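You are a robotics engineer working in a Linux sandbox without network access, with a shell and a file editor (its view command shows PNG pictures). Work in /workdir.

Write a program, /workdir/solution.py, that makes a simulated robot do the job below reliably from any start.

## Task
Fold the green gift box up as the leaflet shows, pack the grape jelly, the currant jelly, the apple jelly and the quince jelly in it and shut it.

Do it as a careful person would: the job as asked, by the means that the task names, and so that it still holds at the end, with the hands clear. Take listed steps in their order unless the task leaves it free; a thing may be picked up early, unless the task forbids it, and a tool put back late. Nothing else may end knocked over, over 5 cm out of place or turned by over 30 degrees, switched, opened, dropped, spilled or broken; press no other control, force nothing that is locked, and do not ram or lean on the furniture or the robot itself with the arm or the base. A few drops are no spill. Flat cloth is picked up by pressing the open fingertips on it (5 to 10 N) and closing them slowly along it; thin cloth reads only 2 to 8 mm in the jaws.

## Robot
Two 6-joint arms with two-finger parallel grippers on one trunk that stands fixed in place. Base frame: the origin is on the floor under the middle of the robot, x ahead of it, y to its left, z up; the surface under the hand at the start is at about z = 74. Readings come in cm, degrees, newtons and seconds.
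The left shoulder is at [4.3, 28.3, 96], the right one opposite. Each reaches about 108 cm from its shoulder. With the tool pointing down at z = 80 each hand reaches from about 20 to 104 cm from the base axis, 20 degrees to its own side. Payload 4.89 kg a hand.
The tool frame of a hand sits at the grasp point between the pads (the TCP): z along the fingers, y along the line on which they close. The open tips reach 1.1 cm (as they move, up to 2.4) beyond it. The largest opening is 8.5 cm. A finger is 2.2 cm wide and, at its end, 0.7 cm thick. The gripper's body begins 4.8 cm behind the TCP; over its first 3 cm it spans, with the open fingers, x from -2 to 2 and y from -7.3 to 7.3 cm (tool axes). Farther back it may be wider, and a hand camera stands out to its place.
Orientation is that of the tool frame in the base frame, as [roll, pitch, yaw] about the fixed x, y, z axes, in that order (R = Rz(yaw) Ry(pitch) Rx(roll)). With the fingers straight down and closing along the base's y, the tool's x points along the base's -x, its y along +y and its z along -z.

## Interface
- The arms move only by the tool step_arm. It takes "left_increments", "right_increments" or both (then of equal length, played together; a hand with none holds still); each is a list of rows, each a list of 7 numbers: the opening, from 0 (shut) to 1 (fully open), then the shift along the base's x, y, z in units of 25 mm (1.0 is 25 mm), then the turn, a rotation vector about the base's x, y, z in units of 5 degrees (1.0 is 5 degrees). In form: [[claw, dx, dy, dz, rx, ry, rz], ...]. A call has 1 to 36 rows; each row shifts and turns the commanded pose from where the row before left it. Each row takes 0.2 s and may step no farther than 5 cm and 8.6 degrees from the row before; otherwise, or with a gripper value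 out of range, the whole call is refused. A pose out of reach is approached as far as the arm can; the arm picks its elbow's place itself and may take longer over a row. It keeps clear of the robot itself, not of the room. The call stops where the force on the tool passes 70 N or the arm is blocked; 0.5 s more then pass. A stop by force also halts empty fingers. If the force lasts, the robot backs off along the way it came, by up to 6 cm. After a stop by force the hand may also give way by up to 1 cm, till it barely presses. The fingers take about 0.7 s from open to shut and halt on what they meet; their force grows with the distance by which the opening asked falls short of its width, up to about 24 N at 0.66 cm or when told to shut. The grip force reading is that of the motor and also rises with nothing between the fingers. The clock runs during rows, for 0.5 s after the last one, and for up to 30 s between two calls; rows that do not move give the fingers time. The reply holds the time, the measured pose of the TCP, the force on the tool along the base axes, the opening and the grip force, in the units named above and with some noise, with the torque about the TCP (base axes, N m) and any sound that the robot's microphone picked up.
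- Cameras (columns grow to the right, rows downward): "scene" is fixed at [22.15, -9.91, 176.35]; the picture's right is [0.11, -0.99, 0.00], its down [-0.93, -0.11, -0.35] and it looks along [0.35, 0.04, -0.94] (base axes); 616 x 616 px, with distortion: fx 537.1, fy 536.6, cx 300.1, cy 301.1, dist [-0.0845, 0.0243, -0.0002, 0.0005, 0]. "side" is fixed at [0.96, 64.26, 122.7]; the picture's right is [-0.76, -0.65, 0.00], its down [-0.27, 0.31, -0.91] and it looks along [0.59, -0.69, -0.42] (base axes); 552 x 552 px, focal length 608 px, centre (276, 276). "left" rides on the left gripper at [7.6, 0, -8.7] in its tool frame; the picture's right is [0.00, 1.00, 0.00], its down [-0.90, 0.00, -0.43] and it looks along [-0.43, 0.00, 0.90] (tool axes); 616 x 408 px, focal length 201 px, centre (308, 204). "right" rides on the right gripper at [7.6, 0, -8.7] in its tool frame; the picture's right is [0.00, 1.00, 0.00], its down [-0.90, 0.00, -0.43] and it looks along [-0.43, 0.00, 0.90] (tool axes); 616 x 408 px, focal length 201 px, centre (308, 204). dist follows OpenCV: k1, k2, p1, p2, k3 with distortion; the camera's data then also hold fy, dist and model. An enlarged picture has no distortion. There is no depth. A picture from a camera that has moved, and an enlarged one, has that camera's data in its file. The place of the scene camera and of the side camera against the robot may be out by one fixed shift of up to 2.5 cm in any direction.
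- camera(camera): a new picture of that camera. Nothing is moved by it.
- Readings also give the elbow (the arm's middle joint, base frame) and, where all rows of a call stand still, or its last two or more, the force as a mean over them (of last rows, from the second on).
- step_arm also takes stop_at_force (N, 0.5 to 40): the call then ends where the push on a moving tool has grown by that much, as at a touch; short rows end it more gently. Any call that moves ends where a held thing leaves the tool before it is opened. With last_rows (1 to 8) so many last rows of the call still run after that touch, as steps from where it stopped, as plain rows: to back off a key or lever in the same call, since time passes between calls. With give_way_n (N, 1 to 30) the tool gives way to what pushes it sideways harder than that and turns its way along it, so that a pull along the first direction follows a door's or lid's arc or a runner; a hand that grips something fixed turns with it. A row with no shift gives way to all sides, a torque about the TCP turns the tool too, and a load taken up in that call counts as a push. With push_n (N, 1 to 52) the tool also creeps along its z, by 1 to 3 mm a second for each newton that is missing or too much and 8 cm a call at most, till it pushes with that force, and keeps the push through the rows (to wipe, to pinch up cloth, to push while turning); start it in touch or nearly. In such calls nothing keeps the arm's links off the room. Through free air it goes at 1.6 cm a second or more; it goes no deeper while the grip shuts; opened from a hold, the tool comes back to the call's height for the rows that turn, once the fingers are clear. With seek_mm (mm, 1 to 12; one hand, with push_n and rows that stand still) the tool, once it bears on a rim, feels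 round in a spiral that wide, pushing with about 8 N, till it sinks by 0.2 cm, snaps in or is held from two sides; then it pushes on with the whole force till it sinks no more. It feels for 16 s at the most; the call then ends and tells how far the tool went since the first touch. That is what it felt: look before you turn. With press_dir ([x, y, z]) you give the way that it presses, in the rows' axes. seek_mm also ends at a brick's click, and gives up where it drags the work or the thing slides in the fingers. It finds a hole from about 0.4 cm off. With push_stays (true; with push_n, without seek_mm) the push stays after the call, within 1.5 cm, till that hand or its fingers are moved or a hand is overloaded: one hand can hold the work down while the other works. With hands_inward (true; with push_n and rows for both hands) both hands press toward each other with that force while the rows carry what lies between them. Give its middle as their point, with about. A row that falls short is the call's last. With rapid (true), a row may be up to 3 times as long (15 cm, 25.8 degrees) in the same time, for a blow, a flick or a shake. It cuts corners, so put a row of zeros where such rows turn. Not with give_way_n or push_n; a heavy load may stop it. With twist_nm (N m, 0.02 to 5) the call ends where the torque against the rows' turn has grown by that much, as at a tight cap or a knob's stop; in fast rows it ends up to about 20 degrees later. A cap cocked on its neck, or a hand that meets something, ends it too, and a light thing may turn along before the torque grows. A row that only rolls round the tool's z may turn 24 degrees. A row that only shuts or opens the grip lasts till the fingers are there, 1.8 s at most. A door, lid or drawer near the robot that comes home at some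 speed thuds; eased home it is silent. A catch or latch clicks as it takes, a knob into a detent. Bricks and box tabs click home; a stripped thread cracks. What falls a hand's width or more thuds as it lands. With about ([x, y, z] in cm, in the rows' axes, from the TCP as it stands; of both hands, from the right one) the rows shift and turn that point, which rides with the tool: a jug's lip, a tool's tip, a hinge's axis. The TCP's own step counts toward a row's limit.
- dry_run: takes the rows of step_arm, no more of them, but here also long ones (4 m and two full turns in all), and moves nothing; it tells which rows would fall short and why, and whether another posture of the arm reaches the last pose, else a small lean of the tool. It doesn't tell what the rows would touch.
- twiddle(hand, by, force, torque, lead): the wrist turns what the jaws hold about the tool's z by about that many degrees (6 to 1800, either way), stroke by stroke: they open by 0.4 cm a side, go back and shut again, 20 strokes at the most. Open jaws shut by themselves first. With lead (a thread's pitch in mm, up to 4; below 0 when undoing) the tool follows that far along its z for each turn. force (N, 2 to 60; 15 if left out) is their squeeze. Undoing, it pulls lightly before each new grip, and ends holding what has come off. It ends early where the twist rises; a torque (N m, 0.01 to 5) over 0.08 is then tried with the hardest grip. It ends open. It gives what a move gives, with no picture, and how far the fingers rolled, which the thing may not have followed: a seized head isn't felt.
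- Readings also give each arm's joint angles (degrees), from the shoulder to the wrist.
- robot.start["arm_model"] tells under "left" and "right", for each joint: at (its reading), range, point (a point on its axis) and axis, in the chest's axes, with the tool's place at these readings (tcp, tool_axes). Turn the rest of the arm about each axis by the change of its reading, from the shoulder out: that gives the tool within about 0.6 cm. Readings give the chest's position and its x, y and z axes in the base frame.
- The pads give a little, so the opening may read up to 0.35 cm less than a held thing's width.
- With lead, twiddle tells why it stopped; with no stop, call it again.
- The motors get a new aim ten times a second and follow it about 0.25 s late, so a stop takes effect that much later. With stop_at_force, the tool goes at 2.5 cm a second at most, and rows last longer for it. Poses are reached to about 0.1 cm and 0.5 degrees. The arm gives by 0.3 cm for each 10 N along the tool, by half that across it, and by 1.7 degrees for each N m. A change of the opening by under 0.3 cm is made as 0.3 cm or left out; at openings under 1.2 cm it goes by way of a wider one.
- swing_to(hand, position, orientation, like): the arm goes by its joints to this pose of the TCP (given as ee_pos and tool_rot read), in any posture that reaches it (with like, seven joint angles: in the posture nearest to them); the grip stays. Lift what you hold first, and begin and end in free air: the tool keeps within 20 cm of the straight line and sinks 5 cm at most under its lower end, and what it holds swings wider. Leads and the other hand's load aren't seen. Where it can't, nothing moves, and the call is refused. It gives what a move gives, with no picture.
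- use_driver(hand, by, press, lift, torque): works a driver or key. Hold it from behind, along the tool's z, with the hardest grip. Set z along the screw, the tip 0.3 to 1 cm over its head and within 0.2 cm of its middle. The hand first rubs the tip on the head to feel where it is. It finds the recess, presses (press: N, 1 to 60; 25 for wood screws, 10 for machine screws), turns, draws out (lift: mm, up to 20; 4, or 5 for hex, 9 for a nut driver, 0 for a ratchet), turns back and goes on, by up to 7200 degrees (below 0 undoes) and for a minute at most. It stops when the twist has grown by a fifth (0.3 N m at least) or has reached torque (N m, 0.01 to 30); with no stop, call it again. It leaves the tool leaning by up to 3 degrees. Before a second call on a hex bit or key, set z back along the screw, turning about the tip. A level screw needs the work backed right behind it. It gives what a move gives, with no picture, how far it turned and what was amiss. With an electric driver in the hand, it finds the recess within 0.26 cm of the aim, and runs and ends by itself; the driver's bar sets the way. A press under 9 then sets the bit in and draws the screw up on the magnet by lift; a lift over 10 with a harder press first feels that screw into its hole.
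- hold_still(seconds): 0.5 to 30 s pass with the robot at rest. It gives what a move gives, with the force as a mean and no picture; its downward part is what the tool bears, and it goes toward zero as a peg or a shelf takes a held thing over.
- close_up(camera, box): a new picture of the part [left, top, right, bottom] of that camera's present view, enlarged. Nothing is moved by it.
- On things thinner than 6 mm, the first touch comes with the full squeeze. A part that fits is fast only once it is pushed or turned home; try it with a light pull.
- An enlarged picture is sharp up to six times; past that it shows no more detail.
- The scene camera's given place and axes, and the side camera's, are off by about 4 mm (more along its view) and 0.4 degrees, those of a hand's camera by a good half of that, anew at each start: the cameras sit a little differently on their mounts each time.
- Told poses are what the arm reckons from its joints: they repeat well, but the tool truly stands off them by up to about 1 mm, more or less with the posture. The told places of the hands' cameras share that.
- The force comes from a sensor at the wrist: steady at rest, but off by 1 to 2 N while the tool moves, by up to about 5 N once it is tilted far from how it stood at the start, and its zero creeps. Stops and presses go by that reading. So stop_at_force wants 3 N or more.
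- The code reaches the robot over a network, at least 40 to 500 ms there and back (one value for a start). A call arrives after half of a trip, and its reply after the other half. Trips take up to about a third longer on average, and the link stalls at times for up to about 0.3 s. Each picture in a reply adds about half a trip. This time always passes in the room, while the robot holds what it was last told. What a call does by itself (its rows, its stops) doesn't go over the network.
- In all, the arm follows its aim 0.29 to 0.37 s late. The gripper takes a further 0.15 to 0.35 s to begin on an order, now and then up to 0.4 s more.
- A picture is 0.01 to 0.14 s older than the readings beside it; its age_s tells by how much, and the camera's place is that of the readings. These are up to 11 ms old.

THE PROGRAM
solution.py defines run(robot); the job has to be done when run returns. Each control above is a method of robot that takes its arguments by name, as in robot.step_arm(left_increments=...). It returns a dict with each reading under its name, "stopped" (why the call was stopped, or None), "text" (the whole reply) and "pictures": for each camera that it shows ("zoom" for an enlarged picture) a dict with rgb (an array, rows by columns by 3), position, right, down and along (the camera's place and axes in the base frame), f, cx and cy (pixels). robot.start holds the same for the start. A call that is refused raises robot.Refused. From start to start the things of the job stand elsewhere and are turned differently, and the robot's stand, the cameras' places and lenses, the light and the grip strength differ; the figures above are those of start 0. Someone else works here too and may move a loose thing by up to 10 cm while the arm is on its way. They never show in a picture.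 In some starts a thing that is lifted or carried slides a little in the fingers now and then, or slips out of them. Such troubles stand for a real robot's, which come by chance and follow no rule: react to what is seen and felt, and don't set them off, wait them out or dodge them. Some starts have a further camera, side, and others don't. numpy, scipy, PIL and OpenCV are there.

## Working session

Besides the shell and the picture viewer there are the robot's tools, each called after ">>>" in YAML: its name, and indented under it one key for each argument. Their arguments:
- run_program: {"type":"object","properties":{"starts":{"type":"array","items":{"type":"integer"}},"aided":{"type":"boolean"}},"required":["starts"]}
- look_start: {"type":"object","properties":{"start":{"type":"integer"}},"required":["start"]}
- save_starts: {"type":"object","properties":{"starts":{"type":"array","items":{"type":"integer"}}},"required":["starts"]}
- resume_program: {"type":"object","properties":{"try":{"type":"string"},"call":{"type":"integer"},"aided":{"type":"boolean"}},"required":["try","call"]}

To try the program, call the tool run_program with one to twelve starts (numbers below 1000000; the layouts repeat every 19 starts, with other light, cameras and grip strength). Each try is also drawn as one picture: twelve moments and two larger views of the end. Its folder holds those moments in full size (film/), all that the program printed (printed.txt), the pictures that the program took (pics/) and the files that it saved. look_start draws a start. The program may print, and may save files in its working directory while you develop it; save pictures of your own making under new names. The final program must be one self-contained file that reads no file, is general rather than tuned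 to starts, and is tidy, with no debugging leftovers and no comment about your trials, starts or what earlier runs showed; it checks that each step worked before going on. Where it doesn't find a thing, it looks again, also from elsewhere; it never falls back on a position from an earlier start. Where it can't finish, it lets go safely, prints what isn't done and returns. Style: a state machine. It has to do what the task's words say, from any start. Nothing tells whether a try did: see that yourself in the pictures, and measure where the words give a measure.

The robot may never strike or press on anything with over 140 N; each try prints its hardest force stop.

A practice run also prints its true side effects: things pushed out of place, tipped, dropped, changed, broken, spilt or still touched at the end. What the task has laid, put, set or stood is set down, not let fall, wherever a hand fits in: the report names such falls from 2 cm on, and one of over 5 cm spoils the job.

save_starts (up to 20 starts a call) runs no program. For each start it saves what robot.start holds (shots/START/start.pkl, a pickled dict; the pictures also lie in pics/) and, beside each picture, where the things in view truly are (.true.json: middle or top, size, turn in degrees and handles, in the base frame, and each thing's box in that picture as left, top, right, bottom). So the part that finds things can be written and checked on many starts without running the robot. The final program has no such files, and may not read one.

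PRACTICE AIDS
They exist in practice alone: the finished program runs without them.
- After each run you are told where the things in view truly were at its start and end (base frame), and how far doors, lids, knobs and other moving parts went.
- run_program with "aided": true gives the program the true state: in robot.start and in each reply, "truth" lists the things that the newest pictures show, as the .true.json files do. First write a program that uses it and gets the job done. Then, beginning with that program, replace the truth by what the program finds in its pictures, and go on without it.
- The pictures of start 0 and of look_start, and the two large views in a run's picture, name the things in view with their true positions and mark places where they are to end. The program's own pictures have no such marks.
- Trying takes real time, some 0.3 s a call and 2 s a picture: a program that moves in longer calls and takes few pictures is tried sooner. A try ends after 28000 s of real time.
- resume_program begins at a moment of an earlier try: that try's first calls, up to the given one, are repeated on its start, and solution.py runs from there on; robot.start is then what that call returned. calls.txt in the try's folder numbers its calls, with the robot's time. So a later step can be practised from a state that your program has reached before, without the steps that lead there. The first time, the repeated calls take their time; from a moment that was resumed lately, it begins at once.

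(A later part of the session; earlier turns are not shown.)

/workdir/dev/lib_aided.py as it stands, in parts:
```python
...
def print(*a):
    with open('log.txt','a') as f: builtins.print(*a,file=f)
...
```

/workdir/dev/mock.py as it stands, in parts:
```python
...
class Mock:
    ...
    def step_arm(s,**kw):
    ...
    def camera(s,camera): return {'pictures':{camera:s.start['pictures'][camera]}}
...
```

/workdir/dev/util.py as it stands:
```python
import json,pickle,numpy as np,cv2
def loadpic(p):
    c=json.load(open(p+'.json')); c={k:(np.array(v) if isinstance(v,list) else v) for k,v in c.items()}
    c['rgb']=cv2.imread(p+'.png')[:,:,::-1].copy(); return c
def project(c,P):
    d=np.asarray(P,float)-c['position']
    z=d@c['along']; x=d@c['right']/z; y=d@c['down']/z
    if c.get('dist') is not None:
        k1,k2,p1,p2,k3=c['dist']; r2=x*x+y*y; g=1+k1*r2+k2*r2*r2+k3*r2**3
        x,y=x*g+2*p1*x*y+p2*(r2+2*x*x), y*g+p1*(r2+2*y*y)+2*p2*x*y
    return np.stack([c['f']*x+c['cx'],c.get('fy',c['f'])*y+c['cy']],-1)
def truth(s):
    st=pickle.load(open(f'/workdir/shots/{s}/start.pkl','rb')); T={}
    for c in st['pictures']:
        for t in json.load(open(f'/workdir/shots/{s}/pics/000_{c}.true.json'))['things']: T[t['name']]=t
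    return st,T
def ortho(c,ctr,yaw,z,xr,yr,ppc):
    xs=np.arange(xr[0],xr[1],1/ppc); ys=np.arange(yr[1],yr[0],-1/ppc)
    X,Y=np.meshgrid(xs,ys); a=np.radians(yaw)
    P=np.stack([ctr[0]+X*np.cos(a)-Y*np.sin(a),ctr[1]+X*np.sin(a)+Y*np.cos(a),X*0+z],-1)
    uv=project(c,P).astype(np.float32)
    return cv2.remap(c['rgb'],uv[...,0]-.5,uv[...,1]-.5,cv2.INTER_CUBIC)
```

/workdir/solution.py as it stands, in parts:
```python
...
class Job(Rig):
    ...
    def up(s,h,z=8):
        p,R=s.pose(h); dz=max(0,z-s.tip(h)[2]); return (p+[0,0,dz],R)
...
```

```bash
cd /workdir; cat dev/kin.py dev/mock.py dev/tab.py dev/mosaic.py; ls shots/0 shots/0/pics; python -c "
import json
d=json.load(open('shots/0/pics/000_scene.true.json'))
for t in d['things']: print(t)
print([k for k in d])
"; cat shots/0/pics/000_left.json
```

```text
import numpy as np
from scipy.spatial.transform import Rotation as Rot
class Arm:
    def __init__(s,start,h):
        m=start['arm_model'][h]; k=[0,1,3,4,5,6]
        s.q0=np.array(m['at'])[k]; s.p=np.array(m['point'])[k]+[0,0,96]; s.a=np.array(m['axis'])[k]; s.a/=np.linalg.norm(s.a,axis=1)[:,None]
        s.lim=np.array(m['range'])[k]; s.tcp=np.array(m['tcp'])+[0,0,96]; s.R=np.array(m['tool_axes']).T; s.q=s.q0.copy()
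    def fk(s,q):
        R=np.eye(3); t=np.zeros(3); P=[]; A=[]
        for i in range(6):
            P.append(R@s.p[i]+t); A.append(R@s.a[i])
            Ri=Rot.from_rotvec(s.a[i]*np.radians(q[i]-s.q0[i])).as_matrix()
            t=t+R@(s.p[i]-Ri@s.p[i]); R=R@Ri
        return R@s.tcp+t,R@s.R,np.array(P),np.array(A)
    def ik(s,p,R,q=None):
        q=(s.q if q is None else q).copy()
        for it in range(40):
            pp,RR,P,A=s.fk(q); e=np.r_[p-pp,20*Rot.from_matrix(R@RR.T).as_rotvec()]
            if np.linalg.norm(e)<.03: break
            J=np.r_[np.cross(A,pp-P).T,20*A.T]
            d=np.degrees(np.linalg.solve(J.T@J+.5*np.eye(6),J.T@e)); q=np.clip(q+d*min(1,15/np.abs(d).max()),s.lim[:,0],s.lim[:,1])
        return q,np.linalg.norm(e)
    def caps(s,q,g):
        p,R,P,A=s.fk(q); T=lambda x,y,z:p+R@[x,y,z]; w=4.25*g
        inw=P[1]-P[0]; inw/=np.linalg.norm(inw); c=T(0,0,-24.2); rad=(c-P[4])/np.linalg.norm(c-P[4]); e=P[2]+inw*13
        L=[('upper',P[1],e,6),('elbow',e,P[2],6),('fore',P[2],P[3],4.5),('w1',P[3],P[4],4.3),('w2',P[4]-rad*2,c,4.3),('w3',T(0,0,-26.5),T(0,0,-16),4.2),('base',T(0,0,-16),T(0,0,-10),3.9),
           ('knuck',T(0,-4.4-g,-6.3),T(0,4.4+g,-6.3),2.1),('cam',T(3,0,-12),T(7.8,0,-9.3),2.4)]
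        for k in (-1,1): L+=[('link',T(0,k*(4.4+g),-6),T(0,k*(w+.9),-1.8),1.5),('fing',T(0,k*(w+.6),-2),T(0,k*(w+.4),1.4-1.2*g),1.15)]
        return L
def segdist(a,b,c,d):
    t=np.linspace(0,1,9)[:,None]; X=a+(b-a)*t; u=np.clip((X-c)@(d-c)/((d-c)@(d-c)),0,1)[:,None]
    return np.linalg.norm(X-c-u*(d-c),axis=1).min()
def clearance(A,B):
    return min((min(segdist(a,b,c,d),segdist(c,d,a,b))-r-t,n,m) for n,a,b,r in A for m,c,d,t in B if np.linalg.norm(a+b-c-d)/2<(np.linalg.norm(a-b)+np.linalg.norm(c-d))/2+r+t+15 or n==m=='upper')
"""kinematic dry run of solution.py: reach and arm-arm clearance.  usage: mock.py start [x y yaw]"""
import sys,pickle,io,contextlib; sys.path.insert(0,'/workdir/dev'); sys.path.insert(0,'/workdir')
from kin import *; from util import truth
import traceback
class Mock:
    mock=True
    class Refused(Exception): pass
    def __init__(s,n,pose=None):
        s.start,T=truth(n); s.T=T
        if pose: T['green gift box']['centre'][:2]=pose[:2]; T['green gift box']['yaw']=pose[2]
        s.start['truth']=list(T.values()); s.arm={h:Arm(s.start,h) for h in('left','right')}
        s.p={h:np.array(s.start[h+'_ee_pos']) for h in s.arm}; s.R={h:Rot.from_euler('xyz',s.start[h+'_tool_rot'],degrees=True).as_matrix() for h in s.arm}; s.g={h:1. for h in s.arm}; s.n=0; s.t=0
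    def reply(s,stop=None):
        r={'stopped':stop,'text':'','time':round(s.t,1),'pictures':{}}
        for h in s.arm: r.update({h+'_ee_pos':s.p[h].tolist(),h+'_tool_rot':Rot.from_matrix(s.R[h]).as_euler('xyz',degrees=True).tolist(),h+'_ft_force':[0,0,0],h+'_wrist_torque':[0,0,0],h+'_width':s.g[h]*8.53,h+'_gripper_force':0})
        return r
    def step_arm(s,**kw):
        s.n+=1; rows={h:kw[h+'_increments'] for h in s.arm if h+'_increments' in kw}; N=len(next(iter(rows.values()))); worst=(99,); bad=0; stop=None
        for i in range(N):
            moved=False
            for h in rows:
                r=np.array(rows[h][i]); assert np.linalg.norm(r[1:4])*2.5<=5 and np.linalg.norm(r[4:])*5<=8.6,'row too long'
                if np.abs(r[1:]).max()<1e-9 and r[0]==s.g[h]: continue
                moved=True; s.g[h]=r[0]; s.p[h]=s.p[h]+r[1:4]*2.5; s.R[h]=Rot.from_rotvec(r[4:]*5,degrees=True).as_matrix()@s.R[h]
                s.arm[h].q,e=s.arm[h].ik(s.p[h],s.R[h]); bad=max(bad,e,(6-s.arm[h].q[2])/10)
                if 'stop_at_force' in kw and r[3]<0 and (s.p[h]+s.R[h][:,2]*(2.4-1.3*s.g[h]))[2]<74.3: stop='as was asked'
            s.t+=.2
            if moved: worst=min(worst,(*clearance(*[s.arm[h].caps(s.arm[h].q,s.g[h]) for h in s.arm]),i,N))
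            if stop: break
        s.t+=.9
        if worst[0]<1.5 or bad>.2:
            where=' < '.join(f'{f.name}:{f.lineno}' for f in traceback.extract_stack()[::-1] if 'solution' in f.filename and f.name not in('step','go','mv','rel'))
            print(f'call {s.n}: clear {worst[0]:.1f} {worst[1:]} reach err {bad:.1f}',where,file=sys.stderr)
        return s.reply(stop)
    def hold_still(s,**kw): return s.reply()
    def camera(s,camera): return {'pictures':{camera:s.start['pictures'][camera]}}
    def close_up(s,**kw): return {}
if __name__=='__main__':
    import solution
    m=Mock(int(sys.argv[1]),[float(x) for x in sys.argv[2:5]] or None)
    with contextlib.redirect_stdout(io.StringIO()): solution.run(m)
    print('calls',m.n,'time',round(m.t))
import sys; sys.path.insert(0,'dev')
from util import *
names=set()
for s in range(19):
    st,T=truth(s); b=T['green gift box']
    names|=set(T)
    print(s,b['centre'][:2],b['yaw'],[ (n[0],*np.round(T[n+' jelly']['centre'][:2]).astype(int).tolist()) for n in('grape','apple','currant','quince') if n+' jelly' in T], list(st['pictures']), np.round(st['chest position'],1).tolist(), np.round(st['left_ee_pos']).tolist(),np.round(st['right_ee_pos']).tolist())
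print(names)
st,T=truth(9)
for k in T: 
    if 'box' not in k: print(T[k])
print(T['green gift box'])
import sys; sys.path.insert(0,'dev')
from util import *
ims=[]
for s in range(19):
    c=loadpic(f'shots/{s}/pics/000_scene')
    o=ortho(c,(0,0),-90,74,(-60,60),(35,115),3.2).copy()
    cv2.putText(o,str(s),(3,18),0,.6,(255,255,0),2)
    for x in (45,65,85,105): cv2.line(o,(0,int((115-x)*3.2)),(8,int((115-x)*3.2)),(255,0,0),1)
    ims.append(o)
ims.append(ims[0]*0)
cv2.imwrite('dev/o.png',np.vstack([np.hstack(ims[i:i+4]) for i in range(0,20,4)])[:,:,::-1])
shots/0:
pics
start.pkl

shots/0/pics:
000_left.json
000_left.png
000_left.true.json
000_right.json
000_right.png
000_right.true.json
000_scene.json
000_scene.png
000_scene.true.json
000_side.json
000_side.png
000_side.true.json
{'name': 'green gift box', 'centre': [54.8, 1.7, 74.1], 'size': [17.3, 14.8, 0.3], 'yaw': 154.0, 'tilt': 0, 'foot_top_z': [74.0, 74.3], 'box': [195, 271, 305, 378]}
{'name': 'grape jelly', 'centre': [50.5, 34.8, 76.0], 'size': [4.1, 4.1, 4.0], 'yaw': 120.0, 'tilt': 0, 'foot_top_z': [74.0, 78.0], 'box': [69, 310, 97, 335]}
{'name': 'green gift box inside', 'top': [54.8, 1.5, 74.3], 'size': [14.6, 11.1], 'yaw': 154.0}
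{'name': 'currant jelly', 'centre': [63.9, -33.0, 76.0], 'size': [4.1, 4.1, 4.0], 'yaw': -128.0, 'tilt': 0, 'foot_top_z': [74.0, 78.0], 'box': [416, 282, 439, 308]}
{'name': 'apple jelly', 'centre': [69.8, 30.4, 76.0], 'size': [4.1, 4.1, 4.0], 'yaw': 148.0, 'tilt': 0, 'foot_top_z': [74.0, 78.0], 'box': [113, 226, 137, 250]}
{'name': 'quince jelly', 'centre': [53.1, -34.9, 76.0], 'size': [4.1, 4.1, 4.0], 'yaw': 53.0, 'tilt': 0, 'foot_top_z': [74.0, 78.0], 'box': [424, 335, 449, 360]}
{'name': 'green gift box inner wall', 'centre': [61.7, 15.8, 74.1], 'handles': [[62.5, 17.3, 74.1]], 'moves': 'turns', 'axis': [0.9, -0.44, 0.0], 'pivot': [60.6, 13.5, 74.1], 'now': -0.0, 'shut_open': [90.0, 0.0], 'box': [155, 248, 221, 323]}
{'name': 'green gift box wall top', 'centre': [60.5, 13.2, 74.1], 'moves': 'turns', 'axis': [0.9, -0.44, 0.0], 'pivot': [60.3, 12.9, 74.1], 'now': -0.0, 'shut_open': [90.0, 0.0], 'box': [174, 258, 224, 324]}
{'name': 'green gift box right front ear', 'centre': [49.2, 15.6, 74.1], 'handles': [[50.6, 17.4, 74.1]], 'moves': 'turns', 'axis': [0.9, -0.44, 0.0], 'pivot': [47.8, 13.0, 74.1], 'now': -0.0, 'shut_open': [90.0, 0.0], 'box': [161, 325, 196, 359]}
{'name': 'green gift box front wall', 'centre': [59.2, 10.6, 74.1], 'moves': 'turns', 'axis': [0.9, -0.44, 0.0], 'pivot': [58.1, 8.3, 74.1], 'now': -0.0, 'shut_open': [90.0, 0.0], 'box': [175, 258, 245, 338]}
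{'name': 'green gift box left front ear', 'centre': [69.3, 5.7, 74.1], 'handles': [[69.4, 8.2, 74.1]], 'moves': 'turns', 'axis': [0.9, -0.44, 0.0], 'pivot': [68.1, 3.1, 74.1], 'now': -0.0, 'shut_open': [90.0, 0.0], 'box': [224, 243, 259, 270]}
{'name': 'green gift box right side', 'centre': [44.8, 6.6, 74.1], 'moves': 'turns', 'axis': [0.44, 0.9, 0.0], 'pivot': [47.1, 5.5, 74.1], 'now': -0.0, 'shut_open': [90.0, 0.0], 'box': [182, 339, 257, 400]}
{'name': 'green gift box left lid wing', 'centre': [55.3, -20.5, 74.1], 'handles': [[56.2, -22.3, 74.1]], 'moves': 'turns', 'axis': [-0.44, -0.9, 0.0], 'pivot': [53.7, -19.4, 74.1], 'now': 0.0, 'shut_open': [90.0, 0.0], 'box': [329, 317, 387, 355]}
{'name': 'green gift box lid flap', 'centre': [42.4, -23.9, 74.1], 'handles': [[41.8, -25.1, 74.1]], 'moves': 'turns', 'axis': [-0.9, 0.44, 0.0], 'pivot': [43.3, -22.0, 74.1], 'now': 0.0, 'shut_open': [90.0, 0.0], 'box': [344, 359, 401, 434]}
{'name': 'green gift box lid', 'centre': [46.3, -15.8, 74.1], 'moves': 'turns', 'axis': [-0.9, 0.44, 0.0], 'pivot': [49.4, -9.6, 74.1], 'now': -0.0, 'shut_open': [90.0, 0.0], 'box': [281, 321, 387, 429]}
{'name': 'green gift box left back ear', 'centre': [60.5, -12.2, 74.1], 'handles': [[58.7, -13.7, 74.1]], 'moves': 'turns', 'axis': [-0.9, 0.44, 0.0], 'pivot': [61.9, -9.6, 74.1], 'now': 0.0, 'shut_open': [90.0, 0.0], 'box': [305, 287, 339, 319]}
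['time_s', 'things']
{"position": [50.96, 22.13, 106.38], "right": [-0.0006, 1.0, -0.0009], "down": [0.9022, 0.0009, 0.4312], "along": [0.4312, -0.0006, -0.9022], "f": 201.0, "cx": 308.0, "cy": 204.0, "age_s": 0.037}
```

View /workdir/start0/pics/000_scene.png

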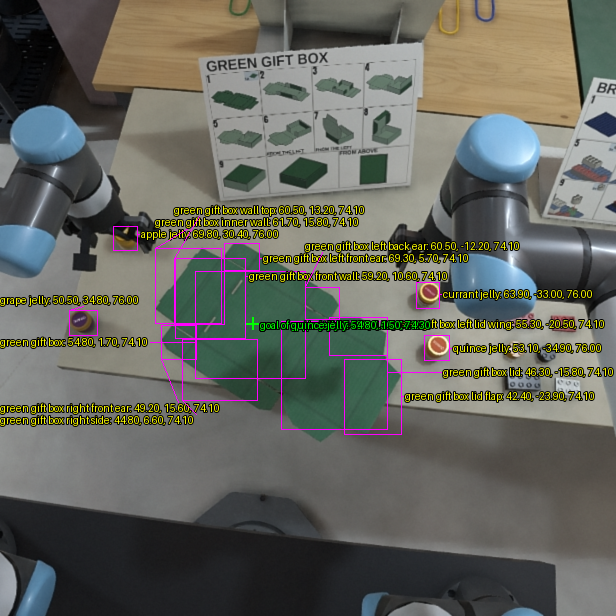

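View /workdir/start0/pics/000_left.png

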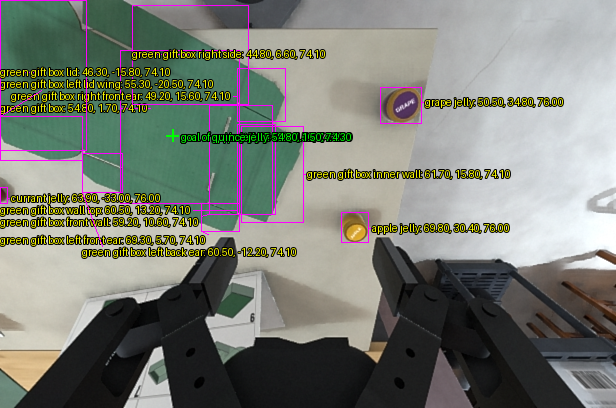

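View /workdir/start0/pics/000_side.png

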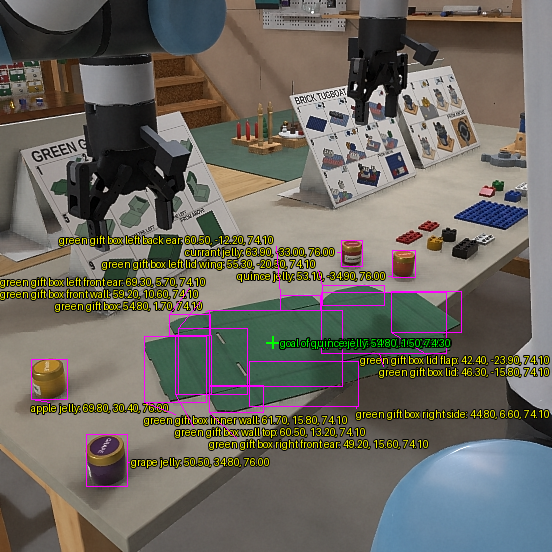

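```bash
cd /workdir; python dev/tab.py | cut -c1-250; python dev/mosaic.py
```

```text
0 [54.8, 1.7] 154.0 [('g', 50, 35), ('a', 70, 30), ('c', 64, -33), ('q', 53, -35)] ['scene', 'right', 'left', 'side'] [-0.0, 0.0, 96.0] [59.0, 22.0, 98.0] [57.0, -28.0, 105.0]
1 [81.8, -10.3] 33.0 [('g', 85, 23), ('a', 71, 27), ('c', 64, -42), ('q', 81, -38)] ['scene', 'right', 'left', 'side'] [-0.0, 0.0, 96.0] [64.0, 16.0, 102.0] [65.0, -34.0, 100.0]
2 [78.5, 3.1] 167.0 [('g', 78, 29), ('a', 64, 27), ('c', 76, -34), ('q', 86, -32)] ['scene', 'right', 'left', 'side'] [0.0, 0.0, 96.0] [55.0, 25.0, 107.0] [63.0, -30.0, 103.0]
3 [74.0, 2.8] 161.0 [('g', 62, 32), ('a', 80, 31), ('c', 60, -33), ('q', 78, -28)] ['scene', 'right', 'left', 'side'] [0.0, 0.0, 96.0] [61.0, 32.0, 108.0] [54.0, -16.0, 100.0]
4 [69.5, -13.5] -11.0 [('g', 62, 17), ('a', 80, 22), ('c', 76, -47), ('q', 85, -35)] ['scene', 'right', 'left', 'side'] [-0.0, 0.0, 96.0] [55.0, 10.0, 97.0] [54.0, -34.0, 106.0]
5 [66.6, 6.7] 168.0 [('g', 78, 27), ('a', 54, 32), ('c', 76, -39), ('q', 80, -25)] ['scene', 'right', 'left', 'side'] [-0.0, 0.0, 96.0] [56.0, 27.0, 101.0] [54.0, -16.0, 104.0]
6 [63.9, 1.7] -169.0 [('g', 60, 32), ('a', 83, 32), ('c', 55, -32), ('q', 78, -35)] ['scene', 'right', 'left', 'side'] [0.0, 0.0, 96.0] [61.0, 31.0, 98.0] [63.0, -22.0, 104.0]
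7 [80.3, -7.1] 178.0 [('g', 76, 21), ('a', 77, 28), ('c', 98, -38), ('q', 71, -43)] ['scene', 'right', 'left', 'side'] [-0.0, -0.0, 96.0] [52.0, 20.0, 103.0] [70.0, -38.0, 104.0]
8 [68.6, 10.6] 157.0 [('g', 70, 34), ('a', 87, 27), ('c', 69, -35), ('q', 76, -31)] ['scene', 'right', 'left', 'side'] [-0.0, 0.0, 96.0] [69.0, 35.0, 104.0] [70.0, -25.0, 103.0]
9 [74.7, -4.5] -177.0 [('g', 65, 17), ('a', 79, 20), ('c', 87, -45), ('q', 82, -38)] ['scene', 'right', 'left', 'side'] [0.0, -0.0, 96.0] [65.0, 16.0, 102.0] [68.0, -40.0, 103.0]
10 [68.7, 1.5] 148.0 [('g', 58, 20), ('a', 75, 28), ('c', 58, -41), ('q', 92, -28)] ['scene', 'right', 'left', 'side'] [-0.0, 0.0, 96.0] [51.0, 24.0, 108.0] [56.0, -27.0, 104.0]
11 [69.6, 3.4] -156.0 [('g', 84, 20), ('a', 87, 30), ('c', 67, -33), ('q', 87, -39)] ['scene', 'right', 'left', 'side'] [0.0, 0.0, 96.0] [62.0, 19.0, 99.0] [62.0, -30.0, 101.0]
12 [74.2, -6.1] 8.0 [('g', 81, 26), ('a', 89, 23), ('c', 68, -37), ('q', 87, -46)] ['scene', 'right', 'left', 'side'] [-0.0, 0.0, 96.0] [53.0, 17.0, 106.0] [54.0, -34.0, 102.0]
13 [73.9, 6.4] 164.0 [('g', 79, 41), ('a', 84, 40), ('c', 94, -15), ('q', 85, -22)] ['scene', 'right', 'left', 'side'] [-0.0, 0.0, 96.0] [57.0, 26.0, 101.0] [65.0, -22.0, 103.0]
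14 [67.3, 1.4] -150.0 [('g', 54, 31), ('a', 71, 36), ('c', 57, -18), ('q', 74, -29)] ['scene', 'right', 'left', 'side'] [0.0, -0.0, 96.0] [57.0, 26.0, 98.0] [55.0, -24.0, 99.0]
15 [65.7, -13.9] 24.0 [('g', 58, 29), ('a', 72, 28), ('c', 76, -45), ('q', 68, -38)] ['scene', 'right', 'left', 'side'] [-0.0, 0.0, 96.0] [55.0, 9.0, 105.0] [49.0, -33.0, 107.0]
16 [69.9, 5.2] -149.0 [('g', 63, 26), ('a', 72, 31), ('c', 69, -34), ('q', 92, -27)] ['scene', 'right', 'left', 'side'] [0.0, 0.0, 96.0] [56.0, 26.0, 98.0] [55.0, -23.0, 108.0]
17 [65.4, -2.4] 35.0 [('g', 57, 30), ('a', 76, 30), ('c', 86, -38), ('q', 66, -38)] ['scene', 'right', 'left', 'side'] [-0.0, -0.0, 96.0] [67.0, 25.0, 105.0] [51.0, -23.0, 105.0]
18 [72.9, -10.2] 48.0 [('g', 57, 24), ('a', 75, 18), ('c', 58, -42), ('q', 88, -52)] ['scene', 'right', 'left', 'side'] [0.0, 0.0, 96.0] [63.0, 10.0, 103.0] [64.0, -36.0, 102.0]
{'apple jelly', 'black round brick', 'green gift box left side', 'green gift box right front ear', 'green gift box wall top', 'green gift box lid', 'grape jelly', 'green gift box front wall', 'yellow round brick', 'green gift box', 'currant jelly', '
{'name': 'grape jelly', 'centre': [65.4, 17.2, 76.0], 'size': [4.1, 4.1, 4.0], 'yaw': 47.0, 'tilt': 0, 'foot_top_z': [74.0, 78.0], 'box': [54, 320, 80, 349]}
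{'name': 'currant jelly', 'centre': [86.6, -45.1, 76.0], 'size': [4.1, 4.1, 4.0], 'yaw': -155.0, 'tilt': 0, 'foot_top_z': [74.0, 78.0], 'box': [448, 358, 480, 395]}
{'name': 'apple jelly', 'centre': [78.8, 20.2, 76.0], 'size': [4.1, 4.1, 4.0], 'yaw': 85.0, 'tilt': 0, 'foot_top_z': [74.0, 78.0], 'box': [107, 303, 130, 328]}
{'name': 'quince jelly', 'centre': [82.4, -37.7, 76.0], 'size': [4.1, 4.1, 4.0], 'yaw': 5.0, 'tilt': 0, 'foot_top_z': [74.0, 78.0], 'box': [387, 356, 418, 392]}
{'name': 'yellow round brick', 'centre': [64.5, -60.7, 75.2], 'size': [3.2, 3.2, 2.3], 'yaw': -86.0, 'tilt': 0, 'foot_top_z': [74.0, 76.3], 'box': [528, 470, 552, 510]}
{'name': 'green gift box', 'centre': [74.7, -4.5, 74.1], 'size': [17.3, 14.8, 0.3], 'yaw': -177.0, 'tilt': 0, 'foot_top_z': [74.0, 74.3], 'box': [124, 334, 262, 380]}
```

View /workdir/dev/o.png

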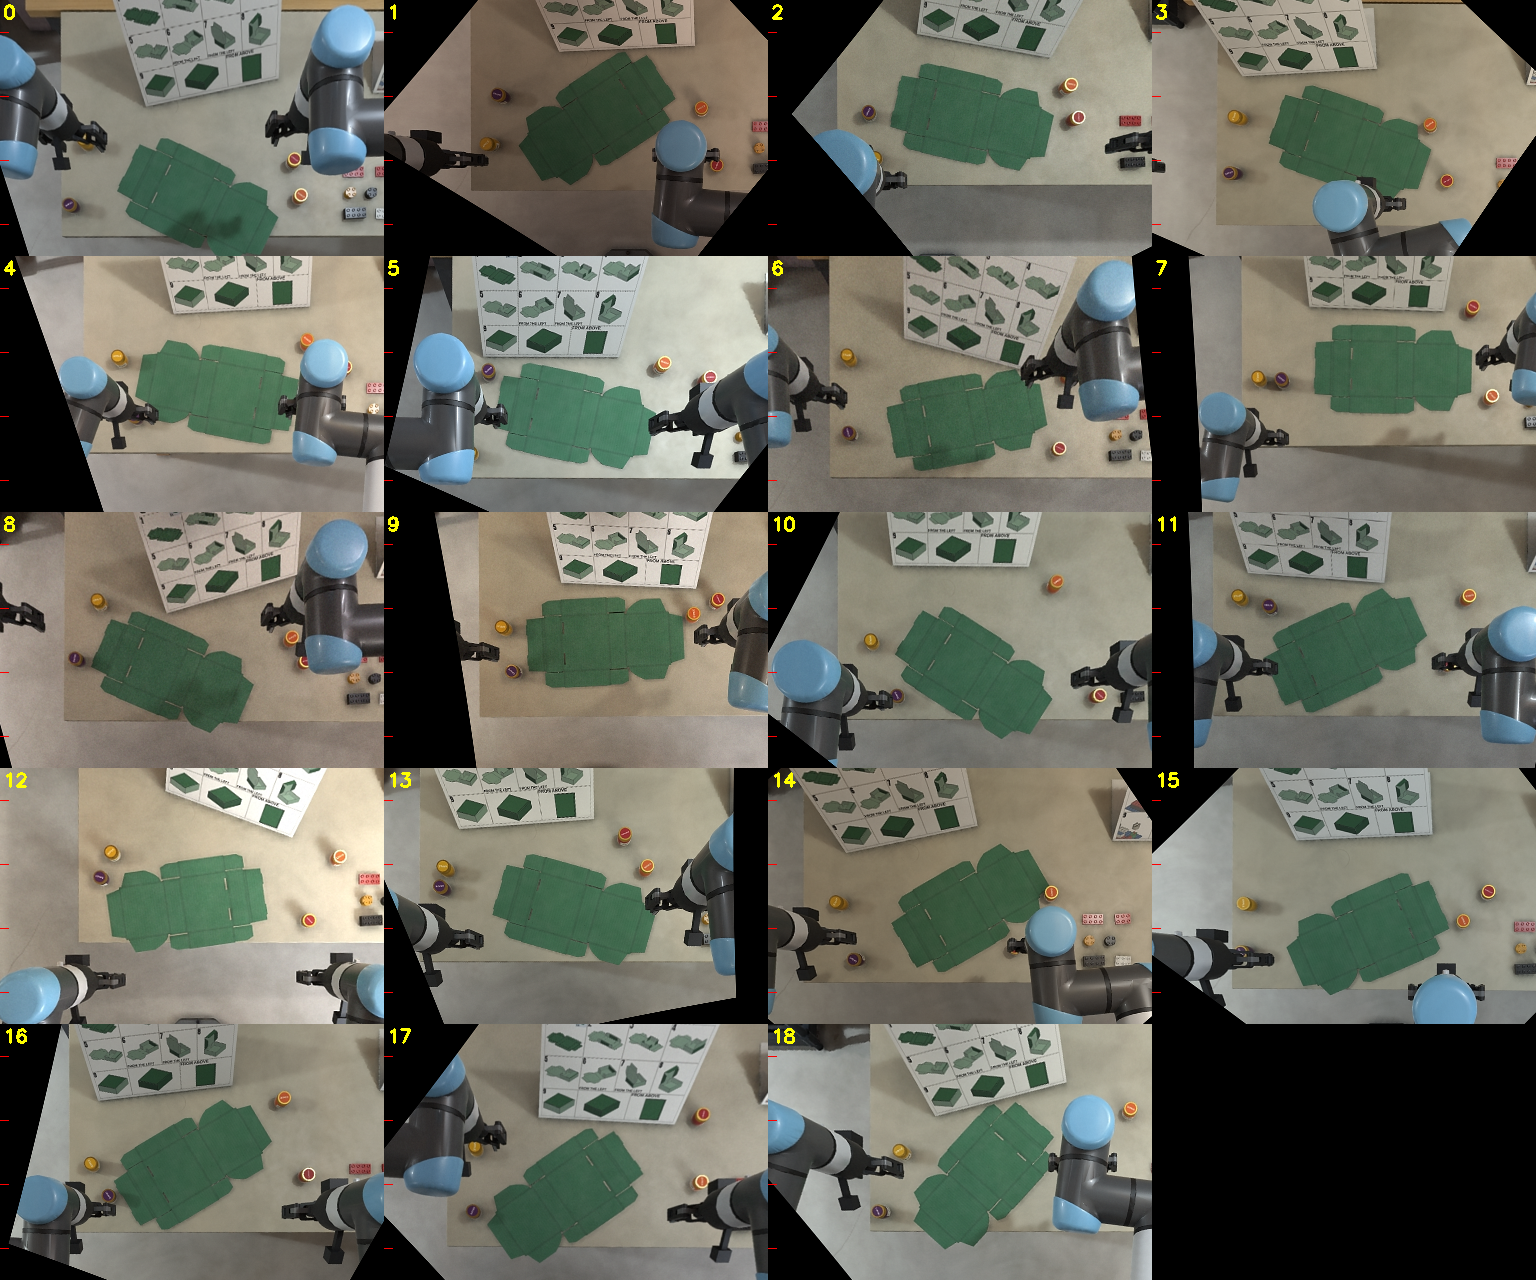

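```bash
cd /workdir
python - <<'E'
import sys; sys.path.insert(0,'dev')
from util import *
from scipy.spatial.transform import Rotation as Rot
ims=[]
for s in range(19):
    st,T=truth(s)
    o=[]
    for h in('left','right'):
        c=st['pictures'][h]; R=Rot.from_euler('xyz',st[h+'_tool_rot'],degrees=True).as_matrix()
        o.append((np.round(R.T@(np.array(c['position'])-st[h+'_ee_pos']),2).tolist(),np.round(R.T@c['along'],3).tolist(),c['f'],c['cx'],c['cy'],c.get('dist'),c['rgb'].shape))
    if s<3 or s>16: print(s,o)
    ims.append(cv2.resize(st['pictures']['left' if s%2 else 'right']['rgb'],None,fx=.6,fy=.6,interpolation=cv2.INTER_AREA))
ims.append(ims[0]*0)
cv2.imwrite('dev/o.png',np.vstack([np.hstack(ims[i:i+4]) for i in range(0,20,4)])[:,:,::-1])
print(st.keys()); print(st['arm_model']['left'])
E
```

```text
0 [([7.64, -0.01, -8.64], [-0.431, -0.001, 0.902], 201.0, 308.0, 204.0, None, (408, 616, 3)), ([7.49, -0.07, -8.68], [-0.432, -0.0, 0.902], 201.0, 308.0, 204.0, None, (408, 616, 3))]
1 [([7.64, 0.01, -8.69], [-0.428, -0.001, 0.904], 201.0, 308.0, 204.0, None, (408, 616, 3)), ([7.44, -0.02, -8.7], [-0.429, -0.0, 0.903], 201.0, 308.0, 204.0, None, (408, 616, 3))]
2 [([7.62, 0.04, -8.67], [-0.428, -0.0, 0.904], 201.0, 308.0, 204.0, None, (408, 616, 3)), ([7.46, -0.05, -8.69], [-0.429, -0.001, 0.903], 201.0, 308.0, 204.0, None, (408, 616, 3))]
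17 [([7.65, 0.01, -8.69], [-0.43, -0.0, 0.903], 201.0, 308.0, 204.0, None, (408, 616, 3)), ([7.43, -0.04, -8.7], [-0.43, -0.001, 0.903], 201.0, 308.0, 204.0, None, (408, 616, 3))]
18 [([7.62, -0.0, -8.64], [-0.431, -0.001, 0.902], 201.0, 308.0, 204.0, None, (408, 616, 3)), ([7.45, -0.05, -8.67], [-0.431, -0.001, 0.902], 201.0, 308.0, 204.0, None, (408, 616, 3))]
dict_keys(['stopped', 'text', 'time', 'left_ee_pos', 'left_tool_rot', 'left_ft_force', 'left_wrist_torque', 'left_width', 'left_gripper_force', 'left_joint angles', 'left_elbow', 'right_ee_pos', 'right_tool_rot', 'right_ft_force', 'right_wrist_torque', 'right_width', 'right_gripper_force', 'right_joint angles', 'right_elbow', 'chest position', 'chest axes', 'pictures', 'arm_model'])
{'at': [18.03, 21.37, 0.0, 80.94, 102.34, 89.98, 18.02], 'range': [[-170.0, 170.0], [-95.0, 112.0], [0.0, 0.0], [2.0, 164.0], [-66.0, 273.0], [-170.0, 170.0], [-175.0, 175.0]], 'point': [[6.0, 42.0, 0.0], [1.73, 28.88, 0.0], [1.73, 28.88, 0.0], [20.51, 36.54, 39.58], [56.93, 24.68, 31.22], [53.0, 12.61, 31.22], [62.51, 9.51, 21.22]], 'axis': [[0.0, 0.0, -1.0], [0.3096, 0.9509, 0.0], [0.0, 0.0, 0.0], [0.3096, 0.9509, 0.0], [-0.3096, -0.9509, 0.0], [0.9509, -0.3096, 0.0005], [-0.0004, 0.0005, 1.0]], 'slides': [False, False, False, False, False, False, False], 'tcp': [62.52, 9.5, 7.02], 'tool_axes': [[-1.0, 0.0003, -0.0004], [0.0003, 1.0, -0.0005], [0.0004, -0.0005, -1.0]]}
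```

View /workdir/dev/o.png

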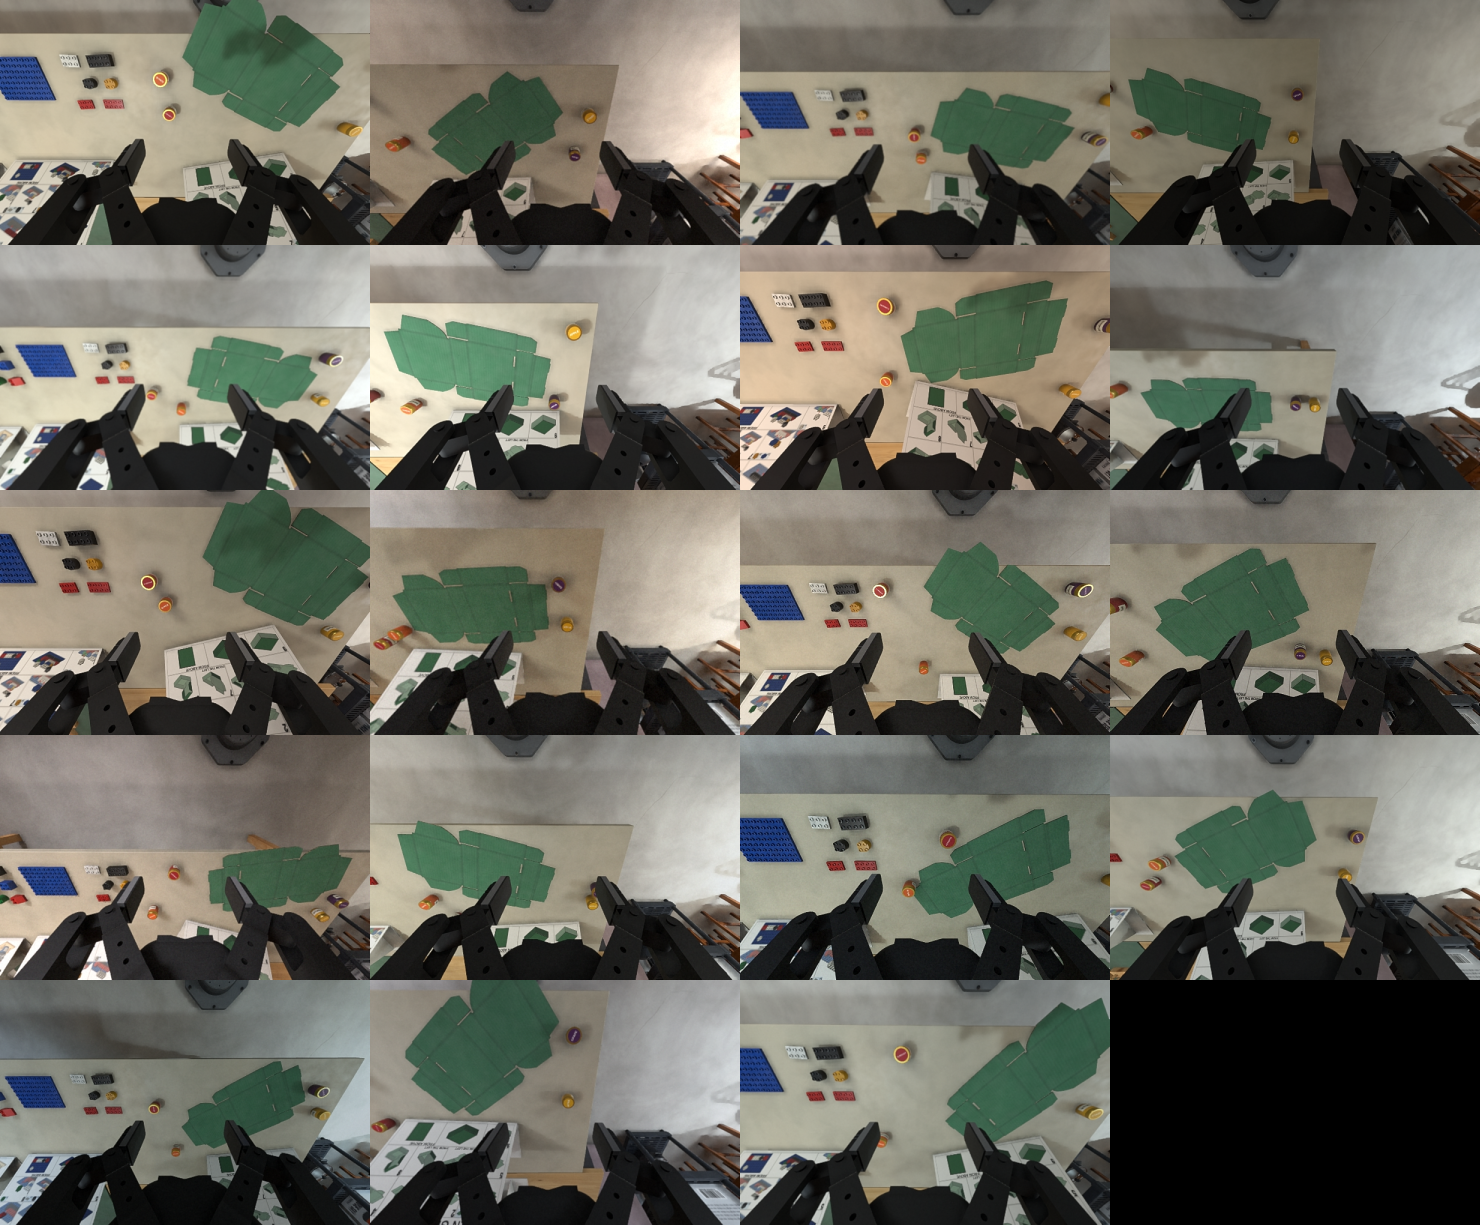

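```bash
cd /workdir; mkdir -p dev/src; cat > dev/src/10_head.py <<'E'
"""Fold the green gift box as its leaflet shows, pack four jellies in it and shut it.

Lengths are in cm, angles in degrees, forces in N.  Points of the box are given in the box frame:
its origin is on the table under the middle of the box's floor, y runs toward the lid, x toward
the robot (mirrored where need be, the blank being symmetric) and z up.
"""
from collections import namedtuple

import cv2
import numpy as np
from scipy import ndimage
from scipy.spatial.transform import Rotation

HANDS = ("left", "right")
UP = np.array([0.0, 0.0, 1.0])
Pose = namedtuple("Pose", "place axes grip")


class Setback(Exception):
    """A step did not work out; the job looks again and goes on from what it sees."""


def vec(*values):
    return np.array(values, float)


def cos_sin(angle):
    return np.cos(np.radians(angle)), np.sin(np.radians(angle))


def turn(axis, angle):
    axis = np.asarray(axis, float)
    return Rotation.from_rotvec(axis / np.linalg.norm(axis) * np.radians(angle)).as_matrix()


def turn_between(start, end):
    return Rotation.from_matrix(end @ start.T).as_rotvec(degrees=True)


def wrap(angle):
    return (angle + 180.0) % 360.0 - 180.0
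E
cat > dev/src/20_arms.py <<'E'
# ---------------------------------------------------------------------------------------- arms

FULL_OPENING = 8.53
ROW_SHIFT, ROW_TURN, ROWS_PER_CALL, ROW_TIME = 4.9, 8.5, 36, 0.2


def finger_reach(grip):
    """How far the fingertips stand out beyond the TCP at this opening."""
    shut = 1.0 - grip
    return np.sqrt(5.715 ** 2 - (3.76 - 4.25 * shut) ** 2) - 3.2 - 0.09 * shut


def pointing_down(camera_side):
    """Tool axes with the fingers down and the camera toward this heading."""
    return turn(UP, camera_side) @ np.diag([1.0, -1.0, -1.0])


def between(start, end, part):
    swing = Rotation.from_rotvec(turn_between(start.axes, end.axes) * part, degrees=True)
    return Pose(start.place + (end.place - start.place) * part, swing.as_matrix() @ start.axes, end.grip)


def rows_needed(start, end, shift, swing):
    return max(1, int(np.ceil(np.linalg.norm(end.place - start.place) / shift - 1e-6)),
               int(np.ceil(np.linalg.norm(turn_between(start.axes, end.axes)) / swing - 1e-6)))


class Arms:
    """Plays paths of tool poses and keeps the readings."""

    def __init__(self, robot):
        self.robot = robot
        self.reading = dict(robot.start)
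        self.aim = {hand: self.pose(hand, min(1.0, self.width(hand) / FULL_OPENING)) for hand in HANDS}
        self.holding = set()  # hands that keep pressing while the other one moves
        self.heard = ""

    def pose(self, hand, grip=None):
        axes = Rotation.from_euler("xyz", self.reading[hand + "_tool_rot"], degrees=True).as_matrix()
        return Pose(vec(*self.reading[hand + "_ee_pos"]), axes, self.aim[hand].grip if grip is None else grip)

    def width(self, hand):
        return float(self.reading[hand + "_width"])

    def force(self, hand):
        return vec(*self.reading[hand + "_ft_force"])

    def tip(self, hand):
        pose = self.pose(hand)
        return pose.place + pose.axes[:, 2] * finger_reach(np.clip(self.width(hand) / FULL_OPENING, 0, 1))

    def play(self, paths, shift=3.0, swing=7.0, touch=None):
        """Moves the hands through their poses together.  Tells whether the touch (N) ended the move."""
        count = len(next(iter(paths.values())))
        resting = {hand: [self.aim[hand]] * count for hand in self.holding if hand not in paths}
        way = self._subdivide({**paths, **resting}, shift, swing)
        options = {"stop_at_force": touch} if touch else {}
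        while way:
            rows, done = self._rows(way)
            reply = self.robot.step_arm(**{hand + "_increments": rows[hand] for hand in rows}, **options)
            self.reading.update(reply)
            self.heard += str(reply.get("heard") or "")
            stop = reply["stopped"] or ("out of reach" if "out of reach" in reply["text"] else None)
            for hand in HANDS:
                if stop or hand not in rows:
                    self.aim[hand] = self.pose(hand)
            if stop and "left the tool" in stop:
                done = max(0, int(stop.split()[3]) - 1)
            elif stop and "as was asked" in stop:
                return True
            elif stop:
                raise Setback("the move was stopped: " + stop)
            way = way[done:]
        return False

    def _subdivide(self, paths, shift, swing):
        way, last = [], {hand: self.aim[hand] for hand in paths}
        for poses in zip(*paths.values()):
            goal = dict(zip(paths, poses))
            count = max(rows_needed(last[hand], goal[hand], shift, swing) for hand in paths)
            way += [{hand: between(last[hand], goal[hand], (k + 1) / count) for hand in paths} for k in range(count)]
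            last = goal
        return way

    def _rows(self, way):
        rows, done = {hand: [] for hand in way[0]}, 0
        for goal in way:
            count = max(rows_needed(self.aim[hand], goal[hand], ROW_SHIFT + 0.05, ROW_TURN + 0.05) for hand in goal)
            if max(map(len, rows.values())) + count > ROWS_PER_CALL:
                break
            for hand, pose in goal.items():
                shift = (pose.place - self.aim[hand].place) / 2.5
                swing = turn_between(self.aim[hand].axes, pose.axes) / 5.0
                rows[hand] += [[float(pose.grip), *(shift / count).tolist(), *(swing / count).tolist()]] * count
                self.aim[hand] = pose
            done += 1
        return rows, done

    def move(self, hand, *poses, **options):
        return self.play({hand: poses}, **options)

    def travel(self, paths):
        """A quick move through free air; shorter paths wait at their ends."""
        self.holding -= set(paths)
        count = max(map(len, paths.values()))
        self.play({hand: [*path, *[path[-1]] * (count - len(path))] for hand, path in paths.items()},
                  ROW_SHIFT, ROW_TURN)
        for hand in paths:
            self.aim[hand] = self.pose(hand)

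    def stay(self, hand, seconds, grip=None):
        pose = self.aim[hand] if grip is None else self.aim[hand]._replace(grip=grip)
        self.move(hand, *[pose] * int(round(seconds / ROW_TIME)))
E
cat > dev/build.py <<'E'
"""build.py [extra files]: concatenates dev/src/*.py (+ extras) into solution.py"""
import sys,glob
fs=sorted(glob.glob('/workdir/dev/src/*.py'))+sys.argv[1:]
open('/workdir/solution.py','w').write('\n\n\n'.join(open(f).read().strip('\n') for f in fs)+'\n')
E
cat > dev/x1.py <<'E'
import json
def run(robot):
    a=Arms(robot); T={}; L=[]
    def note(r):
        for t in r.get('truth') or []: T[t['name']]=t
    note(robot.start)
    def pics(hs=HANDS):
        for h in hs: r=robot.camera(camera=h); note(r); L.append((h,dict(T),a.reading[h+'_ee_pos'],a.reading[h+'_tool_rot']))
    a.travel({'left':[Pose(vec(58,20,110),pointing_down(180),0)],'right':[Pose(vec(58,-24,110),pointing_down(180),0)]}); pics()
    a.travel({'left':[Pose(vec(72,22,108),pointing_down(90),0)],'right':[Pose(vec(72,-30,108),pointing_down(-90),0)]}); pics()
    b=T['green gift box']; c=vec(*b['centre'][:2],94); y=turn(UP,b['yaw'])[:,1]; c=c+6*y; y*=np.sign(y[1]); c[0]=min(c[0],70)
    a.travel({'left':[Pose(c+12*y,pointing_down(180),0)],'right':[Pose(c-12*y,pointing_down(180),0)]}); pics()
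    P={}
    for h,n in (('left','apple'),('right','currant')):
        j=vec(*T[n+' jelly']['centre'][:2],87); j[0]=min(j[0],88); P[h]=[Pose(j+[0,0,12],pointing_down(90 if h=='left' else -90),1),Pose(j,pointing_down(90 if h=='left' else -90),1)]
    a.travel(P); pics()
    json.dump(L,open('truth.json','w'))
E
python dev/build.py dev/x1.py; python -c "import solution"
```

```text
(no output)
```

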